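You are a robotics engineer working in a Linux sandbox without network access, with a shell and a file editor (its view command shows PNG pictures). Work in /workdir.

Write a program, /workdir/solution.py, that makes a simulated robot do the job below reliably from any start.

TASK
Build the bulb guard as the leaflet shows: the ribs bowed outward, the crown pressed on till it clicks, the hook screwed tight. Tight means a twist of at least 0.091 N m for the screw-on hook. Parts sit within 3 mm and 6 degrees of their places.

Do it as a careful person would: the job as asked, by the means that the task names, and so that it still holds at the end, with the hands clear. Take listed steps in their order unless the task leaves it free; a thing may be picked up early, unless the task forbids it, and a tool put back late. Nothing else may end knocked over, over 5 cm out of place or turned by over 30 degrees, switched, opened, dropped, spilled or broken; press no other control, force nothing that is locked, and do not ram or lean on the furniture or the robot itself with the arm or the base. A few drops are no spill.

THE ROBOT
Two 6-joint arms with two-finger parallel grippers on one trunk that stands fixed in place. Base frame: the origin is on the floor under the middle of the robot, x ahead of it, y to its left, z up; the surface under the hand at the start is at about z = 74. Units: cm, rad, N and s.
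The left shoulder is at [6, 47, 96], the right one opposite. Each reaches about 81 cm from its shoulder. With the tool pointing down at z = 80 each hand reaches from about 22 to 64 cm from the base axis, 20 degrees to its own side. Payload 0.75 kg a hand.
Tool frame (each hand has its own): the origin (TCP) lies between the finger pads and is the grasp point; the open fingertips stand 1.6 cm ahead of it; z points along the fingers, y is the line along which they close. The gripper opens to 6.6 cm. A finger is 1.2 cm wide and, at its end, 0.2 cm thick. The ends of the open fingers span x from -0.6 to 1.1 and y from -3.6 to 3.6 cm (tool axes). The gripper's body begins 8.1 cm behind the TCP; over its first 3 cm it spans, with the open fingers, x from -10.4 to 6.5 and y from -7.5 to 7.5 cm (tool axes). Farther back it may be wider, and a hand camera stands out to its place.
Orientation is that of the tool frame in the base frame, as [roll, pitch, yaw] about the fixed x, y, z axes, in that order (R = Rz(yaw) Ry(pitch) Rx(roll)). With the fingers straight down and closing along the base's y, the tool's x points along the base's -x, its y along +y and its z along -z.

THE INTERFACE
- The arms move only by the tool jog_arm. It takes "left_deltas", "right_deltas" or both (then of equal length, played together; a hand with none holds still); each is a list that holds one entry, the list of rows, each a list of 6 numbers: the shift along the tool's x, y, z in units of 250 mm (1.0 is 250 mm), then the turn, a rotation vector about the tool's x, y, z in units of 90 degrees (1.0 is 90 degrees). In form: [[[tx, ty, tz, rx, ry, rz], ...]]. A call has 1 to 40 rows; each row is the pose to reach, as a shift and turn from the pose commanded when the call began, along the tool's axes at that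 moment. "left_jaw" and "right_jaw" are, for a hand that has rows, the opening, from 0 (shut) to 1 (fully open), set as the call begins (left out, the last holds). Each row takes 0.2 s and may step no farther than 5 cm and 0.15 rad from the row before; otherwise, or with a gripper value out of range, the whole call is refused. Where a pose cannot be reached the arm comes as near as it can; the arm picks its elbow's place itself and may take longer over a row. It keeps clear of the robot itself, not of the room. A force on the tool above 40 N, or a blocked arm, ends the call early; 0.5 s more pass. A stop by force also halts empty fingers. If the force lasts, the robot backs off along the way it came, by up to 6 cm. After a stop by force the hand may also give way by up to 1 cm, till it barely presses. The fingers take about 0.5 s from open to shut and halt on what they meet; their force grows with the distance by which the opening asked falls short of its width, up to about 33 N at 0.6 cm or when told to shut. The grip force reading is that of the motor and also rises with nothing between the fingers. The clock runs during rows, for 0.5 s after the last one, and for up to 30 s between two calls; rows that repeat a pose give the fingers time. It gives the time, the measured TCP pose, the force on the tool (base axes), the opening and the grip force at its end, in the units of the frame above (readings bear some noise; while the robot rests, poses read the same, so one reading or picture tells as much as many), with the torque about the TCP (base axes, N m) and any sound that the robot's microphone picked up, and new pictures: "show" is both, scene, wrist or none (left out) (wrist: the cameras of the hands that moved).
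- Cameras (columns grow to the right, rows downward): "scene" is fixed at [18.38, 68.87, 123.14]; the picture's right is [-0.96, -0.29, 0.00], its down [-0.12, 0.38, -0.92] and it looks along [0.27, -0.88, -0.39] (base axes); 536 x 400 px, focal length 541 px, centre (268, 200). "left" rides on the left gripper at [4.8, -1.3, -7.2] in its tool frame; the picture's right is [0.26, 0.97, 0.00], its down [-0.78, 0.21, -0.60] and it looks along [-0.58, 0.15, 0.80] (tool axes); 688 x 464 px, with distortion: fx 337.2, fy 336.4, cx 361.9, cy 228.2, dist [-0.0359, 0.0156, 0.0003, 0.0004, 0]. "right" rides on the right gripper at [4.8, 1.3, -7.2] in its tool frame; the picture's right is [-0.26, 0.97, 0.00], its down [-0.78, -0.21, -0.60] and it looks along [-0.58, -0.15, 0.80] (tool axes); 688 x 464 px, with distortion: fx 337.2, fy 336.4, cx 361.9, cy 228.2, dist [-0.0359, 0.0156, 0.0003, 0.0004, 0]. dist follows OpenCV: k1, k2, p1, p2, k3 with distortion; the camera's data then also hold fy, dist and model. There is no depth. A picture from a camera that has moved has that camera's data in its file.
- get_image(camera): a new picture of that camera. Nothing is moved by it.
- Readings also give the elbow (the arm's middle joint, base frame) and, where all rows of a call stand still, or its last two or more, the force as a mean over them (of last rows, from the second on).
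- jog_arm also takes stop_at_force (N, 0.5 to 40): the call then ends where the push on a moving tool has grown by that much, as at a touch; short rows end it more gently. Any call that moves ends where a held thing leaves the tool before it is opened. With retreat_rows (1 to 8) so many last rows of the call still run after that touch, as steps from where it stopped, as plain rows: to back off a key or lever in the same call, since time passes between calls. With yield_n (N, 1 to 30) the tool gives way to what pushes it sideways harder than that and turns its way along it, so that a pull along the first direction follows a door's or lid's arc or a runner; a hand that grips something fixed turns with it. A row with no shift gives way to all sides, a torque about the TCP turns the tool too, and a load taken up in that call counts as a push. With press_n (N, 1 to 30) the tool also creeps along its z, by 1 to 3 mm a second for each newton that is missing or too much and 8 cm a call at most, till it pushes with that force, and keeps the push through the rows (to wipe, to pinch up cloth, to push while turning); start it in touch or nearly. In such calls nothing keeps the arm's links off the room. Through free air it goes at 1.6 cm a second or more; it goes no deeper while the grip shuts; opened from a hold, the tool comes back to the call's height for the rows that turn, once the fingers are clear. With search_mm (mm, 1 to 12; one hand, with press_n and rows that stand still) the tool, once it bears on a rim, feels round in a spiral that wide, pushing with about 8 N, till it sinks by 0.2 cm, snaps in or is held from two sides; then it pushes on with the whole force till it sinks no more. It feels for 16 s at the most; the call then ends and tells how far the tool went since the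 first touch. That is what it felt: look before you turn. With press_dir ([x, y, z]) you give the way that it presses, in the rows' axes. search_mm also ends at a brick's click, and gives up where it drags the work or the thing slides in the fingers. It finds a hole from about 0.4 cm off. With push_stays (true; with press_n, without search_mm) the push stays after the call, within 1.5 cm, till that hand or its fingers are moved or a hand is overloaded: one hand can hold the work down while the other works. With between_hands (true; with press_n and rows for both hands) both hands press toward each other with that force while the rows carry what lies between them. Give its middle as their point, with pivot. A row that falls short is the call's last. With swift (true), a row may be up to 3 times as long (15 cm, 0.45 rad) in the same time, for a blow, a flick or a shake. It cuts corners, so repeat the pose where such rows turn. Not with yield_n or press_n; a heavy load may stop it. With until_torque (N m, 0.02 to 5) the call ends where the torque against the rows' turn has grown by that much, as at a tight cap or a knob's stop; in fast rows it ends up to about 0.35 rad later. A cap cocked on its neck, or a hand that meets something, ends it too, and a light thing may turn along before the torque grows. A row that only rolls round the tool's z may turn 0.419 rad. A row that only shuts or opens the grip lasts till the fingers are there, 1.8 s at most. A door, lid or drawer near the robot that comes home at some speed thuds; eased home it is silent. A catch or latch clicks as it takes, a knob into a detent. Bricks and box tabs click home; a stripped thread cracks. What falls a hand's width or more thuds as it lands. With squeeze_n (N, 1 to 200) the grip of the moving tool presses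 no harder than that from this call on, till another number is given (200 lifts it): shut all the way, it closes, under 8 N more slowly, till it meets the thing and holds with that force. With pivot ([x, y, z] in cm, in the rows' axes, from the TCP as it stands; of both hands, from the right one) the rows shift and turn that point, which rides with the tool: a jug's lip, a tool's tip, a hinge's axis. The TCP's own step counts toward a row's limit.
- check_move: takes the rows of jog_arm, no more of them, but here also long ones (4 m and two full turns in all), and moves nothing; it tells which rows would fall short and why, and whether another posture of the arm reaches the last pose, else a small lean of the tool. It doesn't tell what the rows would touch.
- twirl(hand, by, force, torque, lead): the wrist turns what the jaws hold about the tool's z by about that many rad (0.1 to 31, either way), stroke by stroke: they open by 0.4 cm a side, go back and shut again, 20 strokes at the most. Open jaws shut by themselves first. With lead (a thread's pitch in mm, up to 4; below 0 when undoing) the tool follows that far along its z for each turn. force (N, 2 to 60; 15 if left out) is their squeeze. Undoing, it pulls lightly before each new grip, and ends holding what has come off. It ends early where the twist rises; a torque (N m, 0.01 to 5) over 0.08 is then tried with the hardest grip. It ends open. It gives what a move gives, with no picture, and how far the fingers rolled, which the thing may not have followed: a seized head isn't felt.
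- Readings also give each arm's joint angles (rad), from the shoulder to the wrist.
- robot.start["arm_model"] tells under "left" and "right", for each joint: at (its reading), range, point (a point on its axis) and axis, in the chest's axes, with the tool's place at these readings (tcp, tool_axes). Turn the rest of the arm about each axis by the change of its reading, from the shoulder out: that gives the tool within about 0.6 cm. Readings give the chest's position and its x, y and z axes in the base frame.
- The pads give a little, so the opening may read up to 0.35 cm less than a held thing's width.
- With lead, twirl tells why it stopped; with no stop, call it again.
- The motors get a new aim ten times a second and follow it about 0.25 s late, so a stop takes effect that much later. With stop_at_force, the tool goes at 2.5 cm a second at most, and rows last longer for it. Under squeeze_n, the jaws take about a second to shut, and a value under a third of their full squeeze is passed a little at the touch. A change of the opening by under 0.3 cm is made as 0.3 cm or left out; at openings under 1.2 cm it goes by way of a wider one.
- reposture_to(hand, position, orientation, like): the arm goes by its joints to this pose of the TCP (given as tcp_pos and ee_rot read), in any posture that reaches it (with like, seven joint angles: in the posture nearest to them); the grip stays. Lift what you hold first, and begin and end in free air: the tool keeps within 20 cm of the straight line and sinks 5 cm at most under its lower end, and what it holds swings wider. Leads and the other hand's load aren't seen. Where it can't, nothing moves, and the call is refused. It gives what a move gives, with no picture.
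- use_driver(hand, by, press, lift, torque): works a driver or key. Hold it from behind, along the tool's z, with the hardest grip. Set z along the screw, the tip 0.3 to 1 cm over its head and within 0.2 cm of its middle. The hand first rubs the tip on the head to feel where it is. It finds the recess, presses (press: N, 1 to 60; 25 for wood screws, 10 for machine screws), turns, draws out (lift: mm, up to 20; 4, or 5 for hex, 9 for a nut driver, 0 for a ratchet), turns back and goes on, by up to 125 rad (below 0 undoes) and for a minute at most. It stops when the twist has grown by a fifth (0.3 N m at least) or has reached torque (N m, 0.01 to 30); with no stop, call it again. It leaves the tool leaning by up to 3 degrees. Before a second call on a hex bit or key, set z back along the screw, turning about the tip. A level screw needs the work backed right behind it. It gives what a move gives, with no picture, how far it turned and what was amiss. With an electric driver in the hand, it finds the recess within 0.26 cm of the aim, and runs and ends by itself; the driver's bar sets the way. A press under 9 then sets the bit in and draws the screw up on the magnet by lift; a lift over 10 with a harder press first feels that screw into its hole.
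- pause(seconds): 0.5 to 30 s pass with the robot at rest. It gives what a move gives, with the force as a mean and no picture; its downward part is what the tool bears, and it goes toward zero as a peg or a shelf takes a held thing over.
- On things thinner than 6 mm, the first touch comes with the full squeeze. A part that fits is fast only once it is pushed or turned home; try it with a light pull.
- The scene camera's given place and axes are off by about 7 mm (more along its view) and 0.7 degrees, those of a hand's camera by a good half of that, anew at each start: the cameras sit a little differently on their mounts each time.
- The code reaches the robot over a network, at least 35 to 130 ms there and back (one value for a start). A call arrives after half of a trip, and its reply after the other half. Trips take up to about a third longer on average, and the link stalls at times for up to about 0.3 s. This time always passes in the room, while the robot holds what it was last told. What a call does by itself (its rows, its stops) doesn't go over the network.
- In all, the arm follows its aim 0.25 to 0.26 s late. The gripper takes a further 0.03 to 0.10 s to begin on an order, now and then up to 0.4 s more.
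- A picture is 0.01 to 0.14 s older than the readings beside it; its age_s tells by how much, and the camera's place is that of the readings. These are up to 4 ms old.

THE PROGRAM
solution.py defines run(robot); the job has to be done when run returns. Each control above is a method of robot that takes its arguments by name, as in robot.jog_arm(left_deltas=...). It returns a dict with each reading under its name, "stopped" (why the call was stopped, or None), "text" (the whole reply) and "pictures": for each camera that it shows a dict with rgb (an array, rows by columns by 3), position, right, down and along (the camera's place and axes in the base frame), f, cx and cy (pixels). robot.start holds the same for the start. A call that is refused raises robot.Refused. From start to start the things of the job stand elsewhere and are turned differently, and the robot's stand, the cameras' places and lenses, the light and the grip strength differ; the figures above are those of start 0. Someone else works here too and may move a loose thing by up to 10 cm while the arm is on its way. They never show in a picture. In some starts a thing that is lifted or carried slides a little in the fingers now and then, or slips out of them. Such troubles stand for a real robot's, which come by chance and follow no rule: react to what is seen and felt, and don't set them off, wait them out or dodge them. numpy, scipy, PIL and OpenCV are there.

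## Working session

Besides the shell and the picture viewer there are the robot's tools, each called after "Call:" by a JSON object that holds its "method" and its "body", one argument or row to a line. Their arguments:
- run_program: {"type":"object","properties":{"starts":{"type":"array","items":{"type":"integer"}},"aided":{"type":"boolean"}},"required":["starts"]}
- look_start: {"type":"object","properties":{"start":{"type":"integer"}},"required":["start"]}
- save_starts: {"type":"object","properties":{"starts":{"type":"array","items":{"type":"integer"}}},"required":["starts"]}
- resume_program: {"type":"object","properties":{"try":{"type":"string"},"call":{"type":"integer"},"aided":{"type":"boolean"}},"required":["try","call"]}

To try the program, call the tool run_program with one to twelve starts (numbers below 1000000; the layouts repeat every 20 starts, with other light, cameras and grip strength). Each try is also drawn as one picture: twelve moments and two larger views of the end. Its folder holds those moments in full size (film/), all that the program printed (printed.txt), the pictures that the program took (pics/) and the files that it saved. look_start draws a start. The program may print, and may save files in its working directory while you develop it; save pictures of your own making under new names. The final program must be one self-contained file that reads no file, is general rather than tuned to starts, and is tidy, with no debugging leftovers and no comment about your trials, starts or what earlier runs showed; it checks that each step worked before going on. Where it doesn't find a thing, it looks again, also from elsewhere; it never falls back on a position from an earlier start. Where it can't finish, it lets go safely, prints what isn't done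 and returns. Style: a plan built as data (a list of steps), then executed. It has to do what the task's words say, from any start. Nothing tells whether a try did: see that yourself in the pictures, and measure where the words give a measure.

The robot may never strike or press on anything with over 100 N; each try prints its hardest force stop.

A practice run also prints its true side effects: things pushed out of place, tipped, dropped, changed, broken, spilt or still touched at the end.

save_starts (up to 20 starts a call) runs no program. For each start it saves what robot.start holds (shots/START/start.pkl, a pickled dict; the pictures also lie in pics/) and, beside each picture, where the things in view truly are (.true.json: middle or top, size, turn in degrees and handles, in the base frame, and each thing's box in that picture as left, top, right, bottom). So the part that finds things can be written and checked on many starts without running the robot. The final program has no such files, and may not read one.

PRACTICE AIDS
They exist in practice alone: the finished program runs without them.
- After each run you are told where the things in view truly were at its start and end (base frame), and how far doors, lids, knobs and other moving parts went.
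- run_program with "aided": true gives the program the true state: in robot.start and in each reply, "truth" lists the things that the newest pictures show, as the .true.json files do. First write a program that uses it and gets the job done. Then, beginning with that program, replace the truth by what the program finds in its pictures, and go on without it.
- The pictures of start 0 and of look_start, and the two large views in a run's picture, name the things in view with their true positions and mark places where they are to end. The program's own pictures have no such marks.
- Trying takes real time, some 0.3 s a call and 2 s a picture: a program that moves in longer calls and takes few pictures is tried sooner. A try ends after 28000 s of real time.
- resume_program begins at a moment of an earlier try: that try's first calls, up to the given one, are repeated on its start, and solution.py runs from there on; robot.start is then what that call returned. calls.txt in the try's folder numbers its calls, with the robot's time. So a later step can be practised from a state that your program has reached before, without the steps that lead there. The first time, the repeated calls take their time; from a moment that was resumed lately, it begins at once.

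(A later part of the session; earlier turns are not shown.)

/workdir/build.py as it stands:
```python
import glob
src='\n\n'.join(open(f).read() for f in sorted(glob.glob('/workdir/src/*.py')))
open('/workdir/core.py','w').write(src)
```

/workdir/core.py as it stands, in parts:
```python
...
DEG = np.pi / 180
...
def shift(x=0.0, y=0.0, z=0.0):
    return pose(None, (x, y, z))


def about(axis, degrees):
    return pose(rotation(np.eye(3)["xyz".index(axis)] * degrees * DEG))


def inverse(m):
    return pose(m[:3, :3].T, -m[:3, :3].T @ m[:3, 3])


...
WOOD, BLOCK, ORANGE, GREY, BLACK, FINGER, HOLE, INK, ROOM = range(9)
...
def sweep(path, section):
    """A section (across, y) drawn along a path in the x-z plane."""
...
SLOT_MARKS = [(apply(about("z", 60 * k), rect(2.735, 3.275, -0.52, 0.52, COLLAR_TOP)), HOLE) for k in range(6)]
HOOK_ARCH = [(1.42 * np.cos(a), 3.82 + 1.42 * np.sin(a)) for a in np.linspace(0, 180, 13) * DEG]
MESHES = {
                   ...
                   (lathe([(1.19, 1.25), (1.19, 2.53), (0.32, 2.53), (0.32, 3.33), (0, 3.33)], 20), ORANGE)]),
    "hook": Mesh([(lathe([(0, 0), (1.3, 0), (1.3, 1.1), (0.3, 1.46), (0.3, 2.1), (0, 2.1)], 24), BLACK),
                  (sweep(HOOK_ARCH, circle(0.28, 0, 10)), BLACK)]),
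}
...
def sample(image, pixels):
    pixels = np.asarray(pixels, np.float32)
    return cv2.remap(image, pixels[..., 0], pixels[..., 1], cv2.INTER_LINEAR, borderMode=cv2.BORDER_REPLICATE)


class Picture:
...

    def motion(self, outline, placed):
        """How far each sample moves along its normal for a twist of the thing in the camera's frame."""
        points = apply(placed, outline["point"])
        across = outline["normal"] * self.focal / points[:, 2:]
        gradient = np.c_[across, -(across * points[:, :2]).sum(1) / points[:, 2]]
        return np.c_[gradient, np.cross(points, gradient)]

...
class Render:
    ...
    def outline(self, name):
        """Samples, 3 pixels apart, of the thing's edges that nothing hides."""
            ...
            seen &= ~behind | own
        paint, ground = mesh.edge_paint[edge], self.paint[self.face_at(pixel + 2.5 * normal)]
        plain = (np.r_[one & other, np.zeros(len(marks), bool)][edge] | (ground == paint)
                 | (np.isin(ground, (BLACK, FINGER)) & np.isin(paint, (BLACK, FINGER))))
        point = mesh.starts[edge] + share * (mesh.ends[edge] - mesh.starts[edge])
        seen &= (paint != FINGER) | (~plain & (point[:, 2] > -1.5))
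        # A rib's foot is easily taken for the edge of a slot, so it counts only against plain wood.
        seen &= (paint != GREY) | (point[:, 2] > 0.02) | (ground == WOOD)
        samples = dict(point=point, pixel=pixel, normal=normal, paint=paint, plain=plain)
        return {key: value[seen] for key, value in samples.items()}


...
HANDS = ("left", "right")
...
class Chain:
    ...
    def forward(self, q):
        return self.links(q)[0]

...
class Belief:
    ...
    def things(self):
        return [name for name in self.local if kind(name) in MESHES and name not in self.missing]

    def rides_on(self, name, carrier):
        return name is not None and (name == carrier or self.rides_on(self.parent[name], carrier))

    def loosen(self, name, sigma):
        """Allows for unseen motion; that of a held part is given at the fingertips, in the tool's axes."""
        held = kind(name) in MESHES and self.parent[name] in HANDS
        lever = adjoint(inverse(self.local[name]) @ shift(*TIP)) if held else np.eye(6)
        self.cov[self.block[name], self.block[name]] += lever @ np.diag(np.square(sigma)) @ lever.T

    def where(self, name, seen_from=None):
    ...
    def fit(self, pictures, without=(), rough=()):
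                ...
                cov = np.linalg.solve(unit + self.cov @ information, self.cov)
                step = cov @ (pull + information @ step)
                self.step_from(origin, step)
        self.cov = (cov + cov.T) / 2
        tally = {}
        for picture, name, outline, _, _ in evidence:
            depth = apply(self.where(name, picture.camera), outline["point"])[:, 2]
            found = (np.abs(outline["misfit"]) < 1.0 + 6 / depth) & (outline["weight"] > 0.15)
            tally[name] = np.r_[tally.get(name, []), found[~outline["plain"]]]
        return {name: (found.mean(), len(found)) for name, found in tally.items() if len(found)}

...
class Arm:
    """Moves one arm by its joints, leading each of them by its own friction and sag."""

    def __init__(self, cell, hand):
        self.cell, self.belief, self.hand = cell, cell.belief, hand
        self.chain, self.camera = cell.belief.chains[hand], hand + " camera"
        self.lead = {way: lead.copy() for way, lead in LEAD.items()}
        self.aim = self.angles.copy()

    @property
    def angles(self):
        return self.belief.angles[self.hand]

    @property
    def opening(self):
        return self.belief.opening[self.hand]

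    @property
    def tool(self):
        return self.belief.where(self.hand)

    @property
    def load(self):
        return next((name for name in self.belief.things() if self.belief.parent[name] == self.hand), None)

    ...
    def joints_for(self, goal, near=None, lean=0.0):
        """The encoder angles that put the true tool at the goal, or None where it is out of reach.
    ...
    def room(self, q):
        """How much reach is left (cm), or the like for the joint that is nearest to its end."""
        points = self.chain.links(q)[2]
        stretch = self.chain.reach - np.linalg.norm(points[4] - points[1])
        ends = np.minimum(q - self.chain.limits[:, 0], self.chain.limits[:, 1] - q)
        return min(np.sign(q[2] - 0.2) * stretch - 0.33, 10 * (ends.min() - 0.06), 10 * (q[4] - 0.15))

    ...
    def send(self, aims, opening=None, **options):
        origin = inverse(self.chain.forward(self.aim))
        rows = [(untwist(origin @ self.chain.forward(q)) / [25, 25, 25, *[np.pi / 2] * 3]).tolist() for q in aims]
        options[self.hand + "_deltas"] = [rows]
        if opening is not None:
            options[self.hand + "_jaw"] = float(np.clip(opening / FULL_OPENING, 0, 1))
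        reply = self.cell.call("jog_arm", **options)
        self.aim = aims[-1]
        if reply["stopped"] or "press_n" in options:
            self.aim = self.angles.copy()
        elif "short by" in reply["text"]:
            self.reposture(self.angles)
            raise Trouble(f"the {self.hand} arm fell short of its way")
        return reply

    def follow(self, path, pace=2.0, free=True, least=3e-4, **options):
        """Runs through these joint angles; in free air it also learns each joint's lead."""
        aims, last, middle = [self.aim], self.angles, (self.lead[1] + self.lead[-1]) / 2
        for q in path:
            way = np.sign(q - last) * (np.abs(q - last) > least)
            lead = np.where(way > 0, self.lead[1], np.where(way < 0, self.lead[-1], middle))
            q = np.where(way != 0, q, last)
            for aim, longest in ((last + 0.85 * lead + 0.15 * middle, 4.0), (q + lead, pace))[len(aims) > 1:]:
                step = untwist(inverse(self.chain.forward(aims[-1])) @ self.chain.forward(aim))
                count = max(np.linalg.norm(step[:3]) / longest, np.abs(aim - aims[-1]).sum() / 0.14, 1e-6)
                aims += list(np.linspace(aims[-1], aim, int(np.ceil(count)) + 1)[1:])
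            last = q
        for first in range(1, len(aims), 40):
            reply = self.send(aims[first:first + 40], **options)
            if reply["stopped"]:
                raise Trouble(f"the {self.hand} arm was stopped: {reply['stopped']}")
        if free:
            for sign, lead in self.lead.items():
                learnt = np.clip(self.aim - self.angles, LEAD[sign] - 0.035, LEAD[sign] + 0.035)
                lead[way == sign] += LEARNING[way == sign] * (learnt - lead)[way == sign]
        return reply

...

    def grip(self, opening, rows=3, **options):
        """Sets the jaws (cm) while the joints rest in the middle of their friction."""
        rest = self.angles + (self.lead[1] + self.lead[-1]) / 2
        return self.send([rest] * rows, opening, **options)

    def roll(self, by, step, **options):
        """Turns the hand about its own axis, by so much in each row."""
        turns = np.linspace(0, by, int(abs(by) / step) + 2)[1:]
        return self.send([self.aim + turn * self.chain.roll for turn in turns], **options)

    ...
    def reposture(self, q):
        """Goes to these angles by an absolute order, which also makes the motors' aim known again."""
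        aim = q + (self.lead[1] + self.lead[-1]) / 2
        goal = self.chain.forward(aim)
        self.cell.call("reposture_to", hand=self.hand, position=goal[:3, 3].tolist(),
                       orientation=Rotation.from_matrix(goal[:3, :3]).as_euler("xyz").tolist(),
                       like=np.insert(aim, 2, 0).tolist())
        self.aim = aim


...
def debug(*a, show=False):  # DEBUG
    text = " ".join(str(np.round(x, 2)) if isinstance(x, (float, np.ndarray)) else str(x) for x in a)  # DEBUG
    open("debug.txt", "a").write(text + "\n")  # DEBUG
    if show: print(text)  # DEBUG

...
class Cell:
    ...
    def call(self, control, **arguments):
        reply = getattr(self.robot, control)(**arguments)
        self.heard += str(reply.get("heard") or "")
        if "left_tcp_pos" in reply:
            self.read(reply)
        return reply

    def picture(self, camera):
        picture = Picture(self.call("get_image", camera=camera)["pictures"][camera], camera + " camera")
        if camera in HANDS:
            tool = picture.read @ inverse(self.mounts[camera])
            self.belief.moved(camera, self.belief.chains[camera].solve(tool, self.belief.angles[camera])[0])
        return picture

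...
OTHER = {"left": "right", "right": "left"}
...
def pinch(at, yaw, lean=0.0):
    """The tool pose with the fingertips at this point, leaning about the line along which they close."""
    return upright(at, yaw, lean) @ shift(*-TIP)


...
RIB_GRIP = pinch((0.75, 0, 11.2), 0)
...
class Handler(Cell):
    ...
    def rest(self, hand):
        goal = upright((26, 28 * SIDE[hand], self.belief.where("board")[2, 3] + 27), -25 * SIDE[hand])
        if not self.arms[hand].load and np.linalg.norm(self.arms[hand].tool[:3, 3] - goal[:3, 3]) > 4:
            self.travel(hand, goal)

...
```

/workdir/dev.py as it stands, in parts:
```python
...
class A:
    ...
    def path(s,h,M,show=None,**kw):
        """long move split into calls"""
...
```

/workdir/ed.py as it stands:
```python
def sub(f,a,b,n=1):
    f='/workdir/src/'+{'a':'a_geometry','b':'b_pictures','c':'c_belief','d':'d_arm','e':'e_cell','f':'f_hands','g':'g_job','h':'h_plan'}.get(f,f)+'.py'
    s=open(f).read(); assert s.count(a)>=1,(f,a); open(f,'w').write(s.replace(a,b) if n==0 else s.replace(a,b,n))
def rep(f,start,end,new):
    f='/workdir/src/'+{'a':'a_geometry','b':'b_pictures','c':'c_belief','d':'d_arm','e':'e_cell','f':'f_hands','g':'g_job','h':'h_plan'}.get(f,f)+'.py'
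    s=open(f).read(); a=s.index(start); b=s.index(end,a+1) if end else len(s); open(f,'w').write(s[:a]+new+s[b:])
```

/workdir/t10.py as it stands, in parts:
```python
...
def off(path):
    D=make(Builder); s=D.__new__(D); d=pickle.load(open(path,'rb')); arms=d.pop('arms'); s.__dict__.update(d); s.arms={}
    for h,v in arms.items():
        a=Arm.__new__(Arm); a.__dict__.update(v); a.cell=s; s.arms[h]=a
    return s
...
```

```bash
cd /workdir; cat src/g_job.py src/h_plan.py; cat dbg.py t10.py zoom.py mont.py
```

```text
# ---------------------------------------------------------------- the job

# Heights over the collar's underside, and over the crown's.
BUSH_SEAT, RIB_SEAT, HOOP_SEAT, CROWN_SEAT, RIB_TOP = 0.4, 0.25, 7.02, 13.05, 14.05
BOSS_TOP, STUD_TOP = 2.53, 3.33
NUT_GRIP = 1.98  # the TCP's height over the hook's underside
SLOT_AZIMUTHS = (30, 90, 150)
PITCH = 0.14
RIM_GRIPS = [about("z", gap) @ shift(3.6, 0, CROWN_SEAT + 0.62) @ about("z", askew) @ about("x", side)
             @ pinch((0, 0, 0), 0, -90)
             for gap in range(30, 360, 60) for askew in (0, 12, -12, 24, -24) for side in (90, -90)]
TIGHT = 0.21  # N m as read at the wrist, where some of it is friction


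class Builder(Handler):
    def survey(self):
        """Finds the jig board, and with it how each arm's readings differ from the truth."""
        belief = self.belief
        for hand, arm in self.arms.items():
            arm.reposture(arm.joints_for(upright((30, 24 * SIDE[hand], 109))))
        for hand, arm in self.arms.items():
            arm.follow([arm.joints_for(upright((37, 22 * SIDE[hand], 107), 0, -20))], pace=3, opening=FULL_OPENING)
            picture = self.picture(hand)
            belief.fit([picture], without=belief.things(), rough=[([hand], 30)])
            if hand == "left":
                belief.put("board", None, np.eye(4), spread())
                stances = [shift(z=76) @ about("z", yaw) for yaw in range(-15, 16, 3)]
                place = belief.scan(picture, "board", stances, np.arange(30, 62.0), np.arange(-25, 26.0))[0][1]
                belief.put("board", None, place, spread(4, 1, 0, 5))
                belief.put("holders", "board", np.eye(4), spread())
                for name, (x, y) in zip(RIBS, HOLDERS):
                    belief.put(name, "board", shift(x, y) @ about("y", 3.2), spread(0.03, 0.02, 1, 1))
            if agreement(belief.fit([picture], rough=[(belief.things(), 50)])) < 0.7:
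                raise Trouble("the jig board was not found")
        for hand, y in (("left", 12), ("right", -12), ("left", 22), ("right", -22), ("left", 2), ("right", -2)):
            self.view(hand, apply(belief.where("board"), (0, y, 0)), 34)
            self.look(hand)
            for name in LOOSE:
                if name not in belief.things():
                    self.spot(name)
            self.rest(hand)
            if hand == "right" and all(name in belief.things() for name in LOOSE):
                return
        raise Trouble("parts are missing")

    def on_collar(self, local):
        return lambda: self.belief.where("collar") @ local

    def in_the_way(self, site):
        return [name for name, distance in KEEP_AWAY.items() if self.belief.parent[name] == "board"
                and np.linalg.norm(self.belief.where(name, "board")[:2, 3] - site[:2, 3]) < distance]

    def set_collar(self):
        """Stands the collar where both hands reach their slots from straight above."""
        board = self.belief.where("board")

        def worth(site):
            spare = [arm.spare(board @ site @ about("z", SIDE[hand] * azimuth) @ shift(SLOT_RADIUS, 0, 3.2) @ RIB_GRIP)
                     for hand, arm in self.arms.items() for azimuth in SLOT_AZIMUTHS]
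            spare.append(self.arms["right"].spare(board @ site @ upright((0, 0, 19.4))) + 0.3)
            return min(*spare, 2.5) - 0.6 * len(self.in_the_way(site)) - 0.02 * np.linalg.norm(site[:2, 3])

        self.site = max((shift(x, y) for x in np.arange(-11.4, 0.1) for y in np.arange(-15, 15.1, 0.25)), key=worth)
        for name in self.in_the_way(self.site):
            self.park(name)
        self.put_down("collar", self.take("collar", turned(board @ self.site @ about("z", 30), 60))[1])

    def set_bush(self):
        belief = self.belief
        hand, goal = self.fetch("bush", turned(belief.where("collar") @ shift(z=BUSH_SEAT), 30))
        seat = inverse(belief.where("collar")) @ goal
        self.bring("bush", self.on_collar(seat), (3.0, 1.9))
        self.restlessness["collar"] = spread(0.05, yaw=0.5)
        if not self.sink("bush", self.on_collar(seat), COLLAR_TOP - BUSH_SEAT, range(10)):
            raise Trouble("the bush did not go into the collar")
        if not self.let_go("bush", "collar", seat, spread(0.03, 0.03, 0.3), 5.4):
            raise Trouble("the bush is not in the collar")
        self.restlessness.pop("collar")

    def set_rib(self, name, azimuth):
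        """Stands a rib in the slot that faces this way."""
        belief = self.belief
        turn = 60 * round((azimuth - heading(belief.where("collar"))) / 60)
        seat = about("z", turn) @ shift(SLOT_RADIUS, 0, RIB_SEAT)
        over_wood = belief.where("board") @ shift(2.2, 0, 3.0) @ shift(*HOLDERS[RIBS.index(name)])
        hand, _ = self.take(name, [belief.where("collar") @ seat])
        arm = self.arms[hand]
        for attempts in np.split(np.arange(24), 4):
            self.travel(hand, over_wood @ belief.where(hand, name))
            belief.loosen(name, spread(0.05, 0.1, 1, 0.3))
            self.look(hand)
            self.bring(name, self.on_collar(seat), (3.0, 2.1))
            self.restlessness["collar"] = spread(0.05, yaw=0.5)
            if self.sink(name, self.on_collar(seat), COLLAR_TOP - RIB_SEAT, attempts):
                break
            arm.move(shift(z=1.8) @ arm.tool, pace=0.7)
        else:
            raise Trouble(f"{name} did not go into its slot")
        if not self.let_go(name, "collar", seat @ about("y", 2.7), spread(0.03, 0.03, 1.5, 1.5), 1.9):
            raise Trouble(f"{name} is not in its slot")
        self.restlessness[name] = spread(tip=0.4)
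        self.restlessness.pop("collar")

    def set_hoop(self):
        belief = self.belief
        hand, goal = self.fetch("hoop", turned(belief.where("collar") @ shift(z=RIB_TOP - 0.8) @ about("z", 30), 60))
        local = inverse(belief.where("collar")) @ goal
        x, y = (local @ belief.where(hand, "hoop"))[:2, 3]
        seat = about("z", heading(local) - wrapped(np.arctan2(y, x) / DEG - 30, 60))
        self.bring("hoop", self.on_collar(seat), (RIB_TOP + 1.5, 12.2, 10.8, 10.0))
        for name in RIBS:
            belief.put(name, "collar", self.seat_of(name) @ about("y", 0.7), spread(0.03, 0.03, 1.5, 1.5))
        if not self.let_go("hoop", "collar", seat @ shift(z=HOOP_SEAT), spread(0.1, 0.15, 1.5), 1.0):
            raise Trouble("the hoop does not rest on the ribs' nubs")

    def seat_of(self, rib):
        return about("z", 60 * round(heading(self.belief.where(rib, "collar")) / 60)) @ shift(SLOT_RADIUS, 0, RIB_SEAT)

    def watch(self, hand, height):
        """Turns a free hand's camera on the guard at this height."""
        self.view(hand, apply(self.belief.where("collar"), (0, 0, height)), 25, steeps=(20, 30, 10, 40))

    def set_crown(self):
        belief = self.belief
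        hand, goal = self.fetch("crown", turned(belief.where("collar") @ shift(z=CROWN_SEAT), 30))
        arm, seat = self.arms[hand], inverse(belief.where("collar")) @ goal
        place = self.on_collar(seat)
        self.bring("crown", place, (2.5,))
        self.watch(OTHER[hand], RIB_TOP - 3)
        self.bring("crown", place, (2.4, 1.6), [OTHER[hand]])
        self.restlessness["collar"], self.heard = spread(0.05, yaw=0.5), ""
        for height in (0.8, 0.4, 0.0):
            arm.nudge(apply(place(), (0, 0, height)), pace=0.2, free=False)
        for force in (5, 10, 18, 26):
            if "snap" not in self.heard:
                arm.press(force)
        if "snap" not in self.heard:
            raise Trouble("the crown did not click")
        if not self.let_go("crown", "collar", seat, spread(0.05, 0.05, 0.3), 4.0):
            raise Trouble("the crown is not on the ribs")
        self.restlessness.pop("collar")

    def reach_rim(self, hand):
        """Brings a hand's open fingers around the crown's rim, from the side and between two ribs."""
        arm, room = self.arms[hand], self.obstacles(hand, ["crown"])
        self.rest(hand)

        def worth(grip):
            tools = [self.belief.where("collar") @ grip @ shift(z=back) for back in (0, -5)]
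            angles = [arm.joints_for(tool) for tool in tools]
            if any(q is None for q in angles):
                return -np.inf
            return (min(*map(arm.room, angles), 2) + min(*map(room.for_body, tools), 3)
                    + 2 * min(room.for_fingers(tools[0], 2.8), 1) - 0.3 * abs(angles[0][3]))

        self.rim = max(RIM_GRIPS, key=worth)
        place = self.on_collar(self.rim)
        self.travel(hand, place() @ shift(z=-5), 2.8)
        for back in (2, 0):
            self.look(hand)
            arm.move(place() @ shift(z=-back), pace=1.0)
        self.restlessness["collar"] = spread(0.1, 0.05, 0.7, 1)

    def pinch_rim(self, hand):
        arm = self.arms[hand]
        self.look(hand)
        arm.settle(apply(self.belief.where("collar") @ self.rim, TIP), 0.12)
        arm.grip(0.0, rows=5)
        if not 0.9 < arm.opening < 1.4:
            raise Trouble(f"the {hand} hand did not get the crown's rim")

    def has_bitten(self, arm):
        """Lifts the hook a little; says whether the guard hangs from it."""
        belief, hand = self.belief, arm.hand
        self.arms[OTHER[hand]].grip(3.2)
        self.look(*HANDS)
        standing, hanging, low = belief.where("collar", "board"), belief.where("collar", hand), belief.where("hook")[:3, 3]
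        gap = belief.where("hook", "crown")[2, 3]
        arm.settle(low + [0, 0, 0.65], 0.2)
        rise = belief.where("hook")[2, 3] - low[2]
        self.pictures = [self.picture(camera) for camera in HANDS]
        seen = self.which("collar", "board", [standing, belief.where(hand, "board") @ hanging], spread(0.15, 0.15, 1, 1))
        debug("pull", seen, rise, gap, belief.where("hook", "crown")[2, 3], show=True)  # DEBUG
        if seen is None or belief.where("hook", "crown")[2, 3] - gap > rise / 2:
            return False
        arm.settle(low, 0.15)
        belief.put("collar", "board", flat(standing), spread(0.2, 0.1, 1, 2))
        return True

    def start_hook(self):
        """Sets the hook on the steadied crown's stud and turns it till the thread bites."""
        belief = self.belief
        hand, goal = self.fetch("hook", turned(belief.where("crown") @ shift(z=STUD_TOP - 1.5), 30), most_lean=0)
        arm = self.arms[hand]
        q = arm.joints_for(shift(z=2.5) @ goal @ belief.where(hand, "hook"))
        seat = inverse(belief.where("collar")) @ goal @ shift(z=1.5) @ about("z", (q @ arm.chain.roll + 2.6) / DEG)
        place = self.on_collar(seat)
        self.bring("hook", place, (1.0, 0.9))
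        held = belief.where("hook", hand)
        if np.linalg.norm(held[:2, 3] - (0.1, 0)) > 0.3 or tilt(held) < 175:
            self.park("hook")
            raise Trouble("the hook sat askew in the fingers")
        self.reach_rim(OTHER[hand])
        for _ in range(4):
            self.pinch_rim(OTHER[hand])
            self.look(*HANDS)
            arm.move(place() @ shift(z=0.5) @ belief.where(hand, "hook"), pace=0.5)
            self.look(*HANDS)
            arm.settle(apply(place(), (0, 0, 0.3)), 0.08, tries=5)
            arm.nudge(apply(place(), (0, 0, -0.3)), pace=0.2, free=False)
            arm.press(4, roll=5.2)
            self.look(*HANDS)
            if self.has_bitten(arm):
                self.turner = hand
                self.restlessness.pop("hook")
                self.note_hook(STUD_TOP - PITCH / 2)
                return
            arm.roll(-5.2, 0.3)
        raise Trouble("the hook's thread did not bite")

    def note_hook(self, height):
        turn = about("z", heading(self.belief.where(self.turner, "crown")))
        self.belief.put("hook", "crown", shift(z=height) @ turn, spread(0.02, 0.1, 0.3, 8))

    def is_tight(self, arm):
        """Turns on slowly; says whether the twist rose as it does where the hook is home."""
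        for _ in range(9):
            aim = arm.aim + 0.08 * arm.chain.roll
            if arm.send([(arm.aim + aim) / 2] + [aim] * 6)[arm.hand + "_wrist_torque"][2] > TIGHT:
                return True
        return False

    def tighten_hook(self):
        """Runs the hook down by half turns while the other hand steadies the crown."""
        belief, hand = self.belief, self.turner
        arm, height = self.arms[hand], belief.where("hook", "crown")[2, 3]
        self.pinch_rim(OTHER[hand])
        standing = flat(belief.where("collar", "board")) @ shift(z=CROWN_SEAT)
        for stroke in range(18):
            if arm.angles @ arm.chain.roll > 1.0:
                arm.grip(5.0)
                self.note_hook(height)
                arm.roll(-np.pi, 0.4)
                self.look(hand)
                nut = [apply(crown, (0, 0, height + NUT_GRIP - PITCH / 4))
                       for crown in (belief.where("crown"), belief.where("board") @ standing)]
                arm.settle(np.mean(nut, 0) + arm.tool[:3, :3] @ TIP, 0.15)
                arm.grip(0.0, rows=4)
                height = max(height - PITCH / 2, BOSS_TOP)
            if not 2.15 < arm.opening < 2.65:
                raise Trouble("the fingers have lost the hook's nut")
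            if arm.roll(2.2 - arm.angles @ arm.chain.roll, 0.1, until_torque=0.1)["stopped"] and self.is_tight(arm):
                debug("strokes", stroke, arm.opening, show=True)  # DEBUG
                return self.note_hook(BOSS_TOP)
        raise Trouble("the hook did not come tight")

    def withdraw(self):
        """Opens the hands and takes them clear, the upper one first."""
        for arm in sorted(self.arms.values(), key=lambda arm: -arm.tool[2, 3]):
            arm.grip(arm.opening + 2.5)
            arm.move(arm.tool @ shift(z=-5.5), 5 * LEAN, pace=1.0)
            self.rest(arm.hand)
# ---------------------------------------------------------------- the plan

PLAN = [
    ("find the jig board and the parts", Builder.survey),
    ("stand the collar within reach of both hands", Builder.set_collar),
    ("seat the bush in the collar", Builder.set_bush),
    *[(f"stand {name} in its slot, bowed outward", Builder.set_rib, name, azimuth)
      for name, azimuth in zip(RIBS, SLOT_AZIMUTHS + tuple(-azimuth for azimuth in SLOT_AZIMUTHS))],
    ("lower the hoop over the ribs", Builder.set_hoop),
    ("press the crown on till it clicks", Builder.set_crown),
    ("start the hook on the crown's stud", Builder.start_hook),
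    ("screw the hook tight", Builder.tighten_hook),
    ("take the hands clear", Builder.withdraw),
]
TRIES = 4


def carry_out(builder, text, action, *arguments):
    """Does one step of the plan, recovering and trying again where it goes wrong."""
    for attempt in range(TRIES):
        try:
            if attempt:
                builder.recover()
            action(builder, *arguments)
            return True
        except (Trouble, builder.robot.Refused) as trouble:
            print(f"{text}: {trouble}")
    return False
from core import *
COL={WOOD:(255,0,255),BLOCK:(0,255,255),ORANGE:(0,255,0),GREY:(255,0,0),BLACK:(0,255,255),FINGER:(255,255,0),HOLE:(0,255,255),INK:(0,0,255)}
def overlay(b,pic,z=1,crop=None,without=()):
    im=cv2.resize((255*np.clip(pic.rgb/255.,0,1)**0.8).astype(np.uint8),None,fx=z,fy=z,interpolation=cv2.INTER_CUBIC)
    for n,o in b.outlines(pic,without).items():
        for p,c in zip(o['pixel'],o['paint']): cv2.circle(im,tuple(np.round(((p+0.5)*z-0.5)*8).astype(int).tolist()),5 if z<2 else 8,COL[c],-1,cv2.LINE_AA,3)
    if crop: x,y,w,h=crop; im=im[int(y*z):int((y+h)*z),int(x*z):int((x+w)*z)]
    return im[...,::-1].copy()
def sup(s): return {k:(round(float(a),2),n) for k,(a,n) in s.items()}
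def fmt(m):
    x=untwist(m); return '[%.2f %.2f %.2f | %.1f %.1f %.1f]'%(*x[:3],*(x[3:]/DEG))
from dev2 import *
class R:
    start=None
def off(path):
    D=make(Builder); s=D.__new__(D); d=pickle.load(open(path,'rb')); arms=d.pop('arms'); s.__dict__.update(d); s.arms={}
    for h,v in arms.items():
        a=Arm.__new__(Arm); a.__dict__.update(v); a.cell=s; s.arms[h]=a
    return s
if __name__=='__main__':
  s=off('runs/041_start2/mark_11.pkl'); hand='left'
  arm, room = s.arms[hand], s.obstacles(hand)
  target=apply(s.belief.where("collar"), (0, 0, 13))
  aim = s.mounts[hand] @ about("x", 17)
  outward = np.arctan2(*(target - arm.chain.points[0])[1::-1]) / DEG
  print(outward, fmt(s.arms['right'].tool))
  for steep in (10,20,30,40,50,60):
    for side in (0,30,-30,60,-60):
      for flip in (180,0):
        camera = shift(*target) @ about("z", outward + side - 90) @ about("x", -90 - steep) @ shift(z=-24)
        goal = camera @ about("z", flip) @ inverse(aim)
        q=arm.joints_for(goal)
        print(steep,side,flip,goal[:3,3],goal[:3,2],'%.1f'%room.clearance(goal,6.6),q)
import sys
from dev2 import *
from mont import mont
# zoom.py name zoom half files...
name,z,half=sys.argv[1],float(sys.argv[2]),int(sys.argv[3]);out=[]
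for f in sys.argv[4:]:
    w=replay(f);b=w.post;p=w.pictures[-1]
    x,y=p.pixels(b.where(name,p.camera)[:3,3]).astype(int); cr=(int(np.clip(x-half,0,688-2*half)),int(np.clip(y-half*.7,0,464-2*half)),2*half,2*half)
    out.append(overlay(b,p,z,cr))
mont(out,'my/a.png',max(1,int(1700//(2*half*z))),1)
import sys,cv2,numpy as np
def mont(files,out,cols=2,scale=1.0):
    ims=[cv2.imread(f) if isinstance(f,str) else f for f in files]
    H=max(i.shape[0] for i in ims);W=max(i.shape[1] for i in ims)
    o=[]
    for f,i in zip(files,ims):
        i=cv2.copyMakeBorder(i,0,H-i.shape[0],0,W-i.shape[1],cv2.BORDER_CONSTANT)
        if scale!=1: i=cv2.resize(i,None,fx=scale,fy=scale,interpolation=cv2.INTER_AREA if scale<1 else cv2.INTER_CUBIC)
        if isinstance(f,str): cv2.putText(i,f.split('/')[-1],(5,15),0,0.5,(0,255,255),1)
        o.append(i)
    while len(o)%cols: o.append(o[0]*0)
    cv2.imwrite(out,np.vstack([np.hstack(o[i:i+cols]) for i in range(0,len(o),cols)]))
if __name__=='__main__':
    mont(sys.argv[4:],sys.argv[1],int(sys.argv[2]),float(sys.argv[3]))
```

```bash
cd /workdir; ls runs | tail -14; head -50 runs/045_start26/debug.txt | cut -c1-170; head -20 runs/045_start26/calls.txt | cut -c1-200; python3 -c "
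import pickle,numpy as np
s=pickle.load(open('shots/2/start.pkl','rb'))
for h in ('left','right'): print(np.round(s['arm_model'][h]['range'],2).tolist())"
```

```text
044_start10
044_start5
045_start23
045_start24
045_start26
045_start27
045_start28
045_start29
045_start30
045_start32
045_start34
045_start35
045_start37
045_start39
sink bush left 0 aim [0 0] landed [ 0.04 -0.07 -0.01] seen [-0.03 -0.1   0.03] tilt [-0.16 -0.92 -0.38] call 89
sink rib 1 left 0 aim [0. 0.] landed [-0.04 -0.17  1.33] seen [-0.05 -0.3   1.34] tilt [ 0.21  0.   -0.31] call 116
sink rib 1 left 1 aim [-0.01  0.08] landed [0.05 0.09 1.26] seen [ 0.02 -0.02  1.26] tilt [ 0.17 -0.03 -0.3 ] call 121
sink rib 1 left 2 aim [0 0] landed [-0.01  0.02 -0.01] seen [-0.01  0.02 -0.06] tilt [1.06 0.28 0.55] call 132
sink rib 2 left 0 aim [0. 0.] landed [-0.06 -0.01  1.25] seen [-0.06 -0.09  1.23] tilt [ 0.24 -0.24 -0.02] call 158
sink rib 2 left 1 aim [0.   0.02] landed [-0.14 -0.1   1.34] seen [-0.32 -0.22  1.33] tilt [-0.32 -0.14 -0.51] call 164
sink rib 2 left 2 aim [0 0] landed [ 0.05 -0.06 -0.1 ] seen [ 0.01 -0.05 -0.1 ] tilt [-0.1  -0.46  0.72] call 173
sink rib 3 left 0 aim [0. 0.] landed [-0.19  0.1   1.39] seen [-0.1  -0.11  1.34] tilt [-0.14  0.01 -0.02] call 200
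sink rib 3 left 1 aim [0 0] landed [-0.04  0.02 -0.01] seen [-0.03 -0.04 -0.02] tilt [-0.77 -0.61  0.36] call 211
sink rib 4 right 0 aim [0. 0.] landed [-0.04  0.06  1.31] seen [-0.07  0.06  1.3 ] tilt [-0.74  0.31  0.18] call 240
sink rib 4 right 1 aim [-0.01 -0.01] landed [0.01 0.16 1.36] seen [0.02 0.24 1.37] tilt [ 0.02  0.46 -0.15] call 246
sink rib 4 right 2 aim [0 0] landed [-0.06 -0.07 -0.06] seen [-0.01 -0.03 -0.07] tilt [-1.5   0.78 -0.09] call 254
sink rib 5 right 0 aim [0. 0.] landed [-0.12  0.04  1.25] seen [-0.18  0.05  1.26] tilt [-0.15  0.03 -0.23] call 284
sink rib 5 right 1 aim [0 0] landed [-0.09  0.1  -0.15] seen [ 0.01  0.03 -0.16] tilt [-0.75 -1.01  0.4 ] call 292
sink rib 6 right 0 aim [0. 0.] landed [-0.04 -0.11  1.28] seen [-0.08 -0.08  1.3 ] tilt [ 0.29 -0.01  0.1 ] call 316
sink rib 6 right 1 aim [-0.    0.06] landed [-0.12 -0.11  1.38] seen [-0.19 -0.18  1.36] tilt [-0.1   0.3  -0.34] call 322
sink rib 6 right 2 aim [0.05 0.05] landed [-0.24 -0.11  1.41] seen [-0.3  -0.06  1.41] tilt [-0.16  0.28 -0.4 ] call 326
sink rib 6 right 3 aim [0.16 0.14] landed [0.03 0.09 1.29] seen [-0.05  0.1   1.3 ] tilt [ 0.09  0.13 -0.29] call 329
sink rib 6 right 4 aim [0.09 0.08] landed [-0.12  0.03  1.33] seen [-0.16  0.04  1.36] tilt [-0.04 -0.06  0.12] call 332
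sink rib 6 right 5 aim [0.21 0.04] landed [-0.06 -0.07  1.32] seen [-0.06 -0.06  1.3 ] tilt [ 0.3  -0.28  0.28] call 338
trace rib 3 False 0.76 [-0.26 -0.02  0.   -0.55 -0.31 -1.43]
sink rib 6 right 6 aim [-0.02  0.06] landed [-0.2  -0.08  1.39] seen [-0.26 -0.06  1.36] tilt [ 0.02  0.07 -0.03] call 353
sink rib 6 right 7 aim [ 0.03 -0.01] landed [ 0.02 -0.03  1.25] seen [-0.02 -0.02  1.25] tilt [ 0.52 -0.47 -0.37] call 359
sink rib 6 right 8 aim [0 0] landed [-0.03  0.01  0.82] seen [0.   0.01 0.84] tilt [ 0.44 -0.76 -0.03] call 367
sink rib 6 right 9 aim [0 0] landed [-0.14 -0.08 -0.  ] seen [ 0.01 -0.    0.  ] tilt [ 0.71 -0.52  0.97] call 376
trace rib 5 False 0.85 [ 0.94 -0.71  0.    0.01  0.03 -7.7 ]
trace rib 1 False 0.8 [ 0.78 -0.22 -0.    0.17  0.2  -3.7 ]
trace rib 1 False 0.8 [-1.02  0.08  0.    0.39  0.91 -6.14]
trace rib 4 False 0.91 [ 0.01 -0.03  0.    0.01  0.05  0.1 ]
trace rib 5 False 0.79 [-0.19  0.58 -0.    0.25 -0.02  6.1 ]
trace bush False 0.8 [-0.03  0.15  0.   -0.   -0.    1.31]
trace rib 2 False 0.87 [ 0.03 -0.02  0.   -0.09 -0.04  0.69]
trace rib 2 False 0.73 [-0.65  0.22 -0.    0.1  -0.04 -0.24]
trace hook True 0.83 [-0.03 -0.    0.06 -0.72  0.35  0.65]
pull 1 0.52 3.14 3.13
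trace rib 1 False 0.81 [ 0.14  0.19  0.   -0.12 -0.33  9.25]
trace rib 5 False 0.95 [ 0.83 -0.27 -0.    0.01  0.16 -4.  ]
strokes 10 2.34
1 1.6 s reposture_to
2 3.4 s reposture_to
3 6.8 s jog_arm
4 6.9 s get_image
5 11.2 s jog_arm
6 11.2 s get_image
7 14.8 s jog_arm
8 14.9 s get_image
9 23.4 s jog_arm
10 27.6 s jog_arm
11 27.7 s get_image
12 35.9 s jog_arm
13 37.0 s pause
14 45.5 s jog_arm
15 45.6 s get_image
16 48.5 s jog_arm
17 49.5 s jog_arm
18 49.6 s get_image
19 52.0 s jog_arm
20 52.1 s get_image
[[-3.05, 3.05], [-1.82, 1.22], [0.0, 0.0], [0.03, 3.11], [-3.05, 3.05], [-1.83, 2.2], [-3.05, 3.05]]
[[-3.05, 3.05], [-1.82, 1.22], [0.0, 0.0], [0.03, 3.11], [-3.05, 3.05], [-1.83, 2.2], [-3.05, 3.05]]
```

View /workdir/start0/pics/000_scene.png

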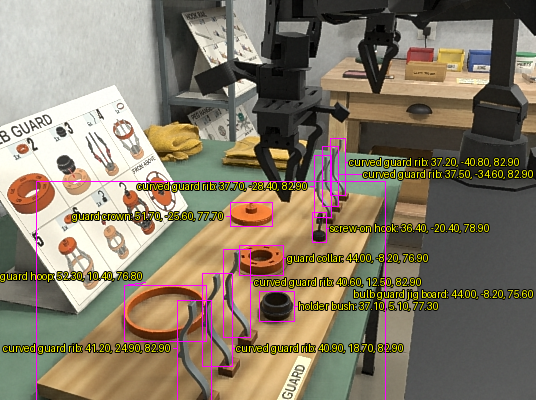

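```bash
cd /workdir; cp -r src my/src_045; cat > /tmp/e1.py <<'EOF'
import sys; sys.path.insert(0,'/workdir')
from ed import *
# hook mesh
sub('a','HOOK_ARCH = [(1.42 * np.cos(a), 3.82 + 1.42 * np.sin(a)) for a in np.linspace(0, 180, 13) * DEG]',
 'HOOK_LINE = [(1.42 * np.cos(a), 3.82 + 1.42 * np.sin(a)) for a in np.linspace(0, 225, 16) * DEG] + [(0, 2.1), (0, 1.4)]')
sub('a','''(0.3, 1.46), (0.3, 2.1), (0, 2.1)], 24), BLACK),
                  (sweep(HOOK_ARCH,''','''(0.3, 1.46), (0, 1.46)], 24), BLACK),
                  (sweep(HOOK_LINE,''')
# samples in front of a room of the same paint
sub('b','''    def motion(self, outline, placed):''','''    def lost_in_room(self, outline):
        """The samples behind which the room has the thing's own paint, so that no edge can show."""
        lost = outline["aloft"].copy()
        sides = outline["pixel"][:, None] + np.array([[-2], [2], [4]]) * outline["normal"][:, None]
        for paint in np.unique(outline["paint"][lost]):
            lost &= (outline["paint"] != paint) | (sample(self.masks[paint], sides).min(1) > 0.5)
        return lost

    def motion(self, outline, placed):''')
sub('b','paint=paint, plain=plain)','paint=paint, plain=plain,\n                       aloft=(ground == ROOM) & (paint != INK))')
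sub('c','''found[~outline["plain"]]]''','''found[telling]]''')
sub('c','''            tally[name] = np.r_[''','''            telling = ~outline["plain"] & (found | ~picture.lost_in_room(outline))
            tally[name] = np.r_[''')
sub('c','''    def loosen(self, name, sigma):''','''    def family(self, name):
        """A part and all that is built on it."""
        return [other for other in self.things() if self.rides_on(other, name)]

    def root(self, name):
        """The part on which this one is built, or else itself."""
        return name if self.parent[name] in (None, "board", *HANDS) or name in HANDS else self.root(self.parent[name])

    def loosen(self, name, sigma):''')
# arm: rest without lead, ease out
sub('d','''        self.aim = self.angles.copy()

    @property
    def angles''','''        self.aim, self.leading = self.angles.copy(), False

    @property
    def angles''')
sub('d','''    @property
    def load(self):''','''    @property
    def sag(self):
        """The lead that leaves each joint in the middle of its friction."""
        return (self.lead[1] + self.lead[-1]) / 2

    @property
    def load(self):''')
sub('d','''        reply = self.cell.call("jog_arm", **options)
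        self.aim = aims[-1]
''','''        reply = self.cell.call("jog_arm", **options)
        self.aim, self.leading = aims[-1], True
''')
sub('d','''aims, last, middle = [self.aim], self.angles, (self.lead[1] + self.lead[-1]) / 2''','''aims, last, middle = [self.aim], self.angles, self.sag''')
sub('d','''        for first in range(1, len(aims), 40):''','''        if np.abs(aims[-1] - aims[-2]).max() > 0.015:
            aims[-1:] = [aims[-2] + t * (aims[-1] - aims[-2]) for t in (0.55, 0.85, 1)]
        for first in range(1, len(aims), 40):''')
rep('d','    def grip(self, opening','    def roll(self','''    def grip(self, opening, rows=3):
        """Sets the jaws (cm) while the joints rest."""
        self.send([self.angles + self.sag] * rows, opening)
        self.leading = False

    def relax(self):
        """Takes the lead off the motors, under which a waiting arm would creep on."""
        if self.leading:
            self.grip(None, rows=1)

''')
sub('d','aim = q + (self.lead[1] + self.lead[-1]) / 2','aim = q + self.sag')
sub('d','''        self.aim = aim


def upright''','''        self.aim, self.leading = aim, False


def upright''')
sub('d','''        origin = inverse(self.chain.forward(self.aim))
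''','''        origin = inverse(self.chain.forward(self.aim))
''')
EOF
python3 /tmp/e1.py; python3 build.py; python3 - <<'EOF'
import sys; sys.path.insert(0,'/workdir')
from t10 import *
import glob
# handover postures
for st in (26,30,34):
  s=off(f'/workdir/runs/045_start{st}/mark_2.pkl')
  print(st, fmt(s.belief.where('board')), fmt(s.belief.where('collar')))
  for giver in HANDS:
    taker=OTHER[giver]; res=[]
    for side in (90,-90):
     for flip in (0,180):
      grip=shift(2.2,0,8.1)@about('x',side)@pinch((0,0,-0.25),90+flip)
      best=[]
      for x in (24,28,32):
       for y in (-8,0,8):
        for z in (82,88):
         for yaw in range(0,360,30):
          goal=shift(x,y,z)@about('z',yaw)
          qa=s.arms[giver].joints_for(goal@grip); 
          if qa is None: continue
          qb=s.arms[taker].joints_for(goal@RIB_GRIP)
          if qb is None: continue
          best.append((min(s.arms[giver].room(qa),s.arms[taker].room(qb)),x,y,z,yaw,qa,qb))
      best.sort(key=lambda b:-b[0]); print(giver,side,flip,len(best),best[0])
  break
EOF
```

```text
26 [43.29 7.22 75.89 | 0.0 -0.0 1.3] [34.60 0.05 75.89 | 0.0 -0.0 -28.6]
left 90 0 52 (np.float64(5.477431691067873), 24, -8, 88, 150, array([ 0.92,  0.61,  1.7 ,  1.89,  1.27, -2.32]), array([ 1.17,  0.25,  1.41, -0.02,  1.5 , -1.48]))
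left 90 180 59 (np.float64(5.768575082699372), 32, -8, 88, 180, array([0.95, 0.56, 1.85, 2.42, 0.99, 0.52]), array([ 1.01,  0.37,  1.24, -0.02,  1.55, -2.17]))
left -90 0 65 (np.float64(5.875818968309661), 28, -8, 88, 0, array([0.94, 0.57, 1.84, 2.41, 0.99, 0.53]), array([ 1.04,  0.33,  1.29, -0.02,  1.54,  1.01]))
left -90 180 60 (np.float64(5.143378225325197), 24, -8, 88, 60, array([ 1.55,  0.57,  1.79, -1.93,  1.2 ,  2.48]), array([ 1.14,  0.29,  1.36, -0.02,  1.52,  0.06]))
right 90 0 62 (np.float64(5.825486885870861), 24, 8, 88, 300, array([ 1.56,  0.58,  1.79, -1.99,  1.22,  2.41]), array([1.13, 0.28, 1.37, 0.04, 1.49, 0.13]))
right 90 180 65 (np.float64(5.884287670667181), 28, 8, 88, 0, array([0.95, 0.57, 1.83, 2.35, 1.01, 0.46]), array([1.03, 0.32, 1.29, 0.04, 1.51, 1.08]))
right -90 0 58 (np.float64(5.935267744103088), 32, 8, 88, 180, array([0.96, 0.57, 1.84, 2.36, 1.01, 0.45]), array([ 1.  ,  0.35,  1.25,  0.03,  1.53, -2.1 ]))
right -90 180 57 (np.float64(5.376270906354749), 24, 8, 88, 210, array([ 0.93,  0.62,  1.69,  1.83,  1.3 , -2.39]), array([ 1.16,  0.24,  1.42,  0.03,  1.47, -1.41]))
```

```bash
cd /workdir; python3 - <<'EOF'
import re,glob,numpy as np
np.set_printoptions(precision=2,suppress=True,linewidth=200)
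AZ=[30,90,150,-30,-90,-150]
rows=[]
for f in sorted(glob.glob('runs/045_*/debug.txt')):
    st=int(re.search(r'start(\d+)',f)[1])
    for l in open(f):
        m=re.match(r'sink rib (\d) (\w+) (\d+) aim \[(.*?)\] landed \[(.*?)\] seen \[(.*?)\]',l)
        if not m: continue
        k=int(m[1])-1; a,la,se=[np.array(m[i].split(),float) for i in (4,5,6)]
        if se[2]<1.05: continue
        c,s=np.cos(np.radians(AZ[k])),np.sin(np.radians(AZ[k])); R=np.array([[c,-s],[s,c]])
        # radial (from shoulder) / tangential
        u=np.array([0.55,-0.83 if k<3 else 0.83]); v=np.array([0.83,0.55 if k<3 else -0.55]); P=np.array([u,v])
        rows.append((st,k,int(m[3]),*(P@R@(la[:2]-a)),*(P@R@(se[:2]-la[:2]))))
r=np.array(rows); print(len(r))
for k in range(6):
    q=r[r[:,1]==k]; print(k,len(q),'landed-aim',q[:,3:5].mean(0),q[:,3:5].std(0),'seen-landed',q[:,5:7].mean(0),q[:,5:7].std(0))
print('per start/hand total miss')
for st in np.unique(r[:,0]):
    print(int(st),*[ (len(q),(q[:,3:5]+q[:,5:7]).mean(0),(q[:,3:5]+q[:,5:7]).std(0)) for q in (r[(r[:,0]==st)&(r[:,1]<3)],r[(r[:,0]==st)&(r[:,1]>=3)]) if len(q)])
EOF
```

```text
230
0 41 landed-aim [0.1 0. ] [0.11 0.05] seen-landed [-0.01  0.  ] [0.07 0.03]
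1 29 landed-aim [0.13 0.03] [0.09 0.05] seen-landed [ 0.03 -0.04] [0.11 0.06]
2 42 landed-aim [ 0.15 -0.  ] [0.11 0.06] seen-landed [-0.01 -0.06] [0.15 0.08]
3 29 landed-aim [ 0.12 -0.01] [0.11 0.05] seen-landed [0.02 0.02] [0.11 0.03]
4 47 landed-aim [0.16 0.01] [0.09 0.06] seen-landed [0.01 0.01] [0.09 0.04]
5 42 landed-aim [ 0.19 -0.  ] [0.09 0.05] seen-landed [-0. -0.] [0.07 0.04]
per start/hand total miss
23 (20, array([ 0.1, -0. ]), array([0.08, 0.04])) (13, array([ 0.11, -0.  ]), array([0.09, 0.06]))
24 (5, array([0.16, 0.04]), array([0.12, 0.02])) (8, array([0.15, 0.01]), array([0.07, 0.03]))
26 (5, array([0.19, 0.03]), array([0.14, 0.07])) (11, array([ 0.21, -0.  ]), array([0.1 , 0.06]))
27 (13, array([ 0.16, -0.05]), array([0.12, 0.07])) (7, array([0.23, 0.04]), array([0.09, 0.05]))
28 (1, array([-0.08,  0.06]), array([0., 0.])) (19, array([ 0.16, -0.02]), array([0.11, 0.05]))
29 (16, array([ 0.17, -0.07]), array([0.2 , 0.05])) (17, array([0.19, 0.05]), array([0.11, 0.06]))
30 (3, array([ 0.33, -0.03]), array([0.13, 0.04])) (5, array([0.1 , 0.04]), array([0.09, 0.03]))
32 (5, array([0.25, 0.04]), array([0.08, 0.02])) (8, array([0.19, 0.01]), array([0.11, 0.03]))
34 (4, array([ 0.2 , -0.13]), array([0.07, 0.05])) (2, array([0.11, 0.09]), array([0.01, 0.09]))
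35 (5, array([0.14, 0.02]), array([0.03, 0.04])) (8, array([0.19, 0.03]), array([0.13, 0.03]))
37 (3, array([0.13, 0.17]), array([0.04, 0.06])) (17, array([ 0.23, -0.01]), array([0.1 , 0.06]))
39 (32, array([ 0.04, -0.06]), array([0.16, 0.09])) (3, array([-0.07, -0.08]), array([0.03, 0.03]))
```

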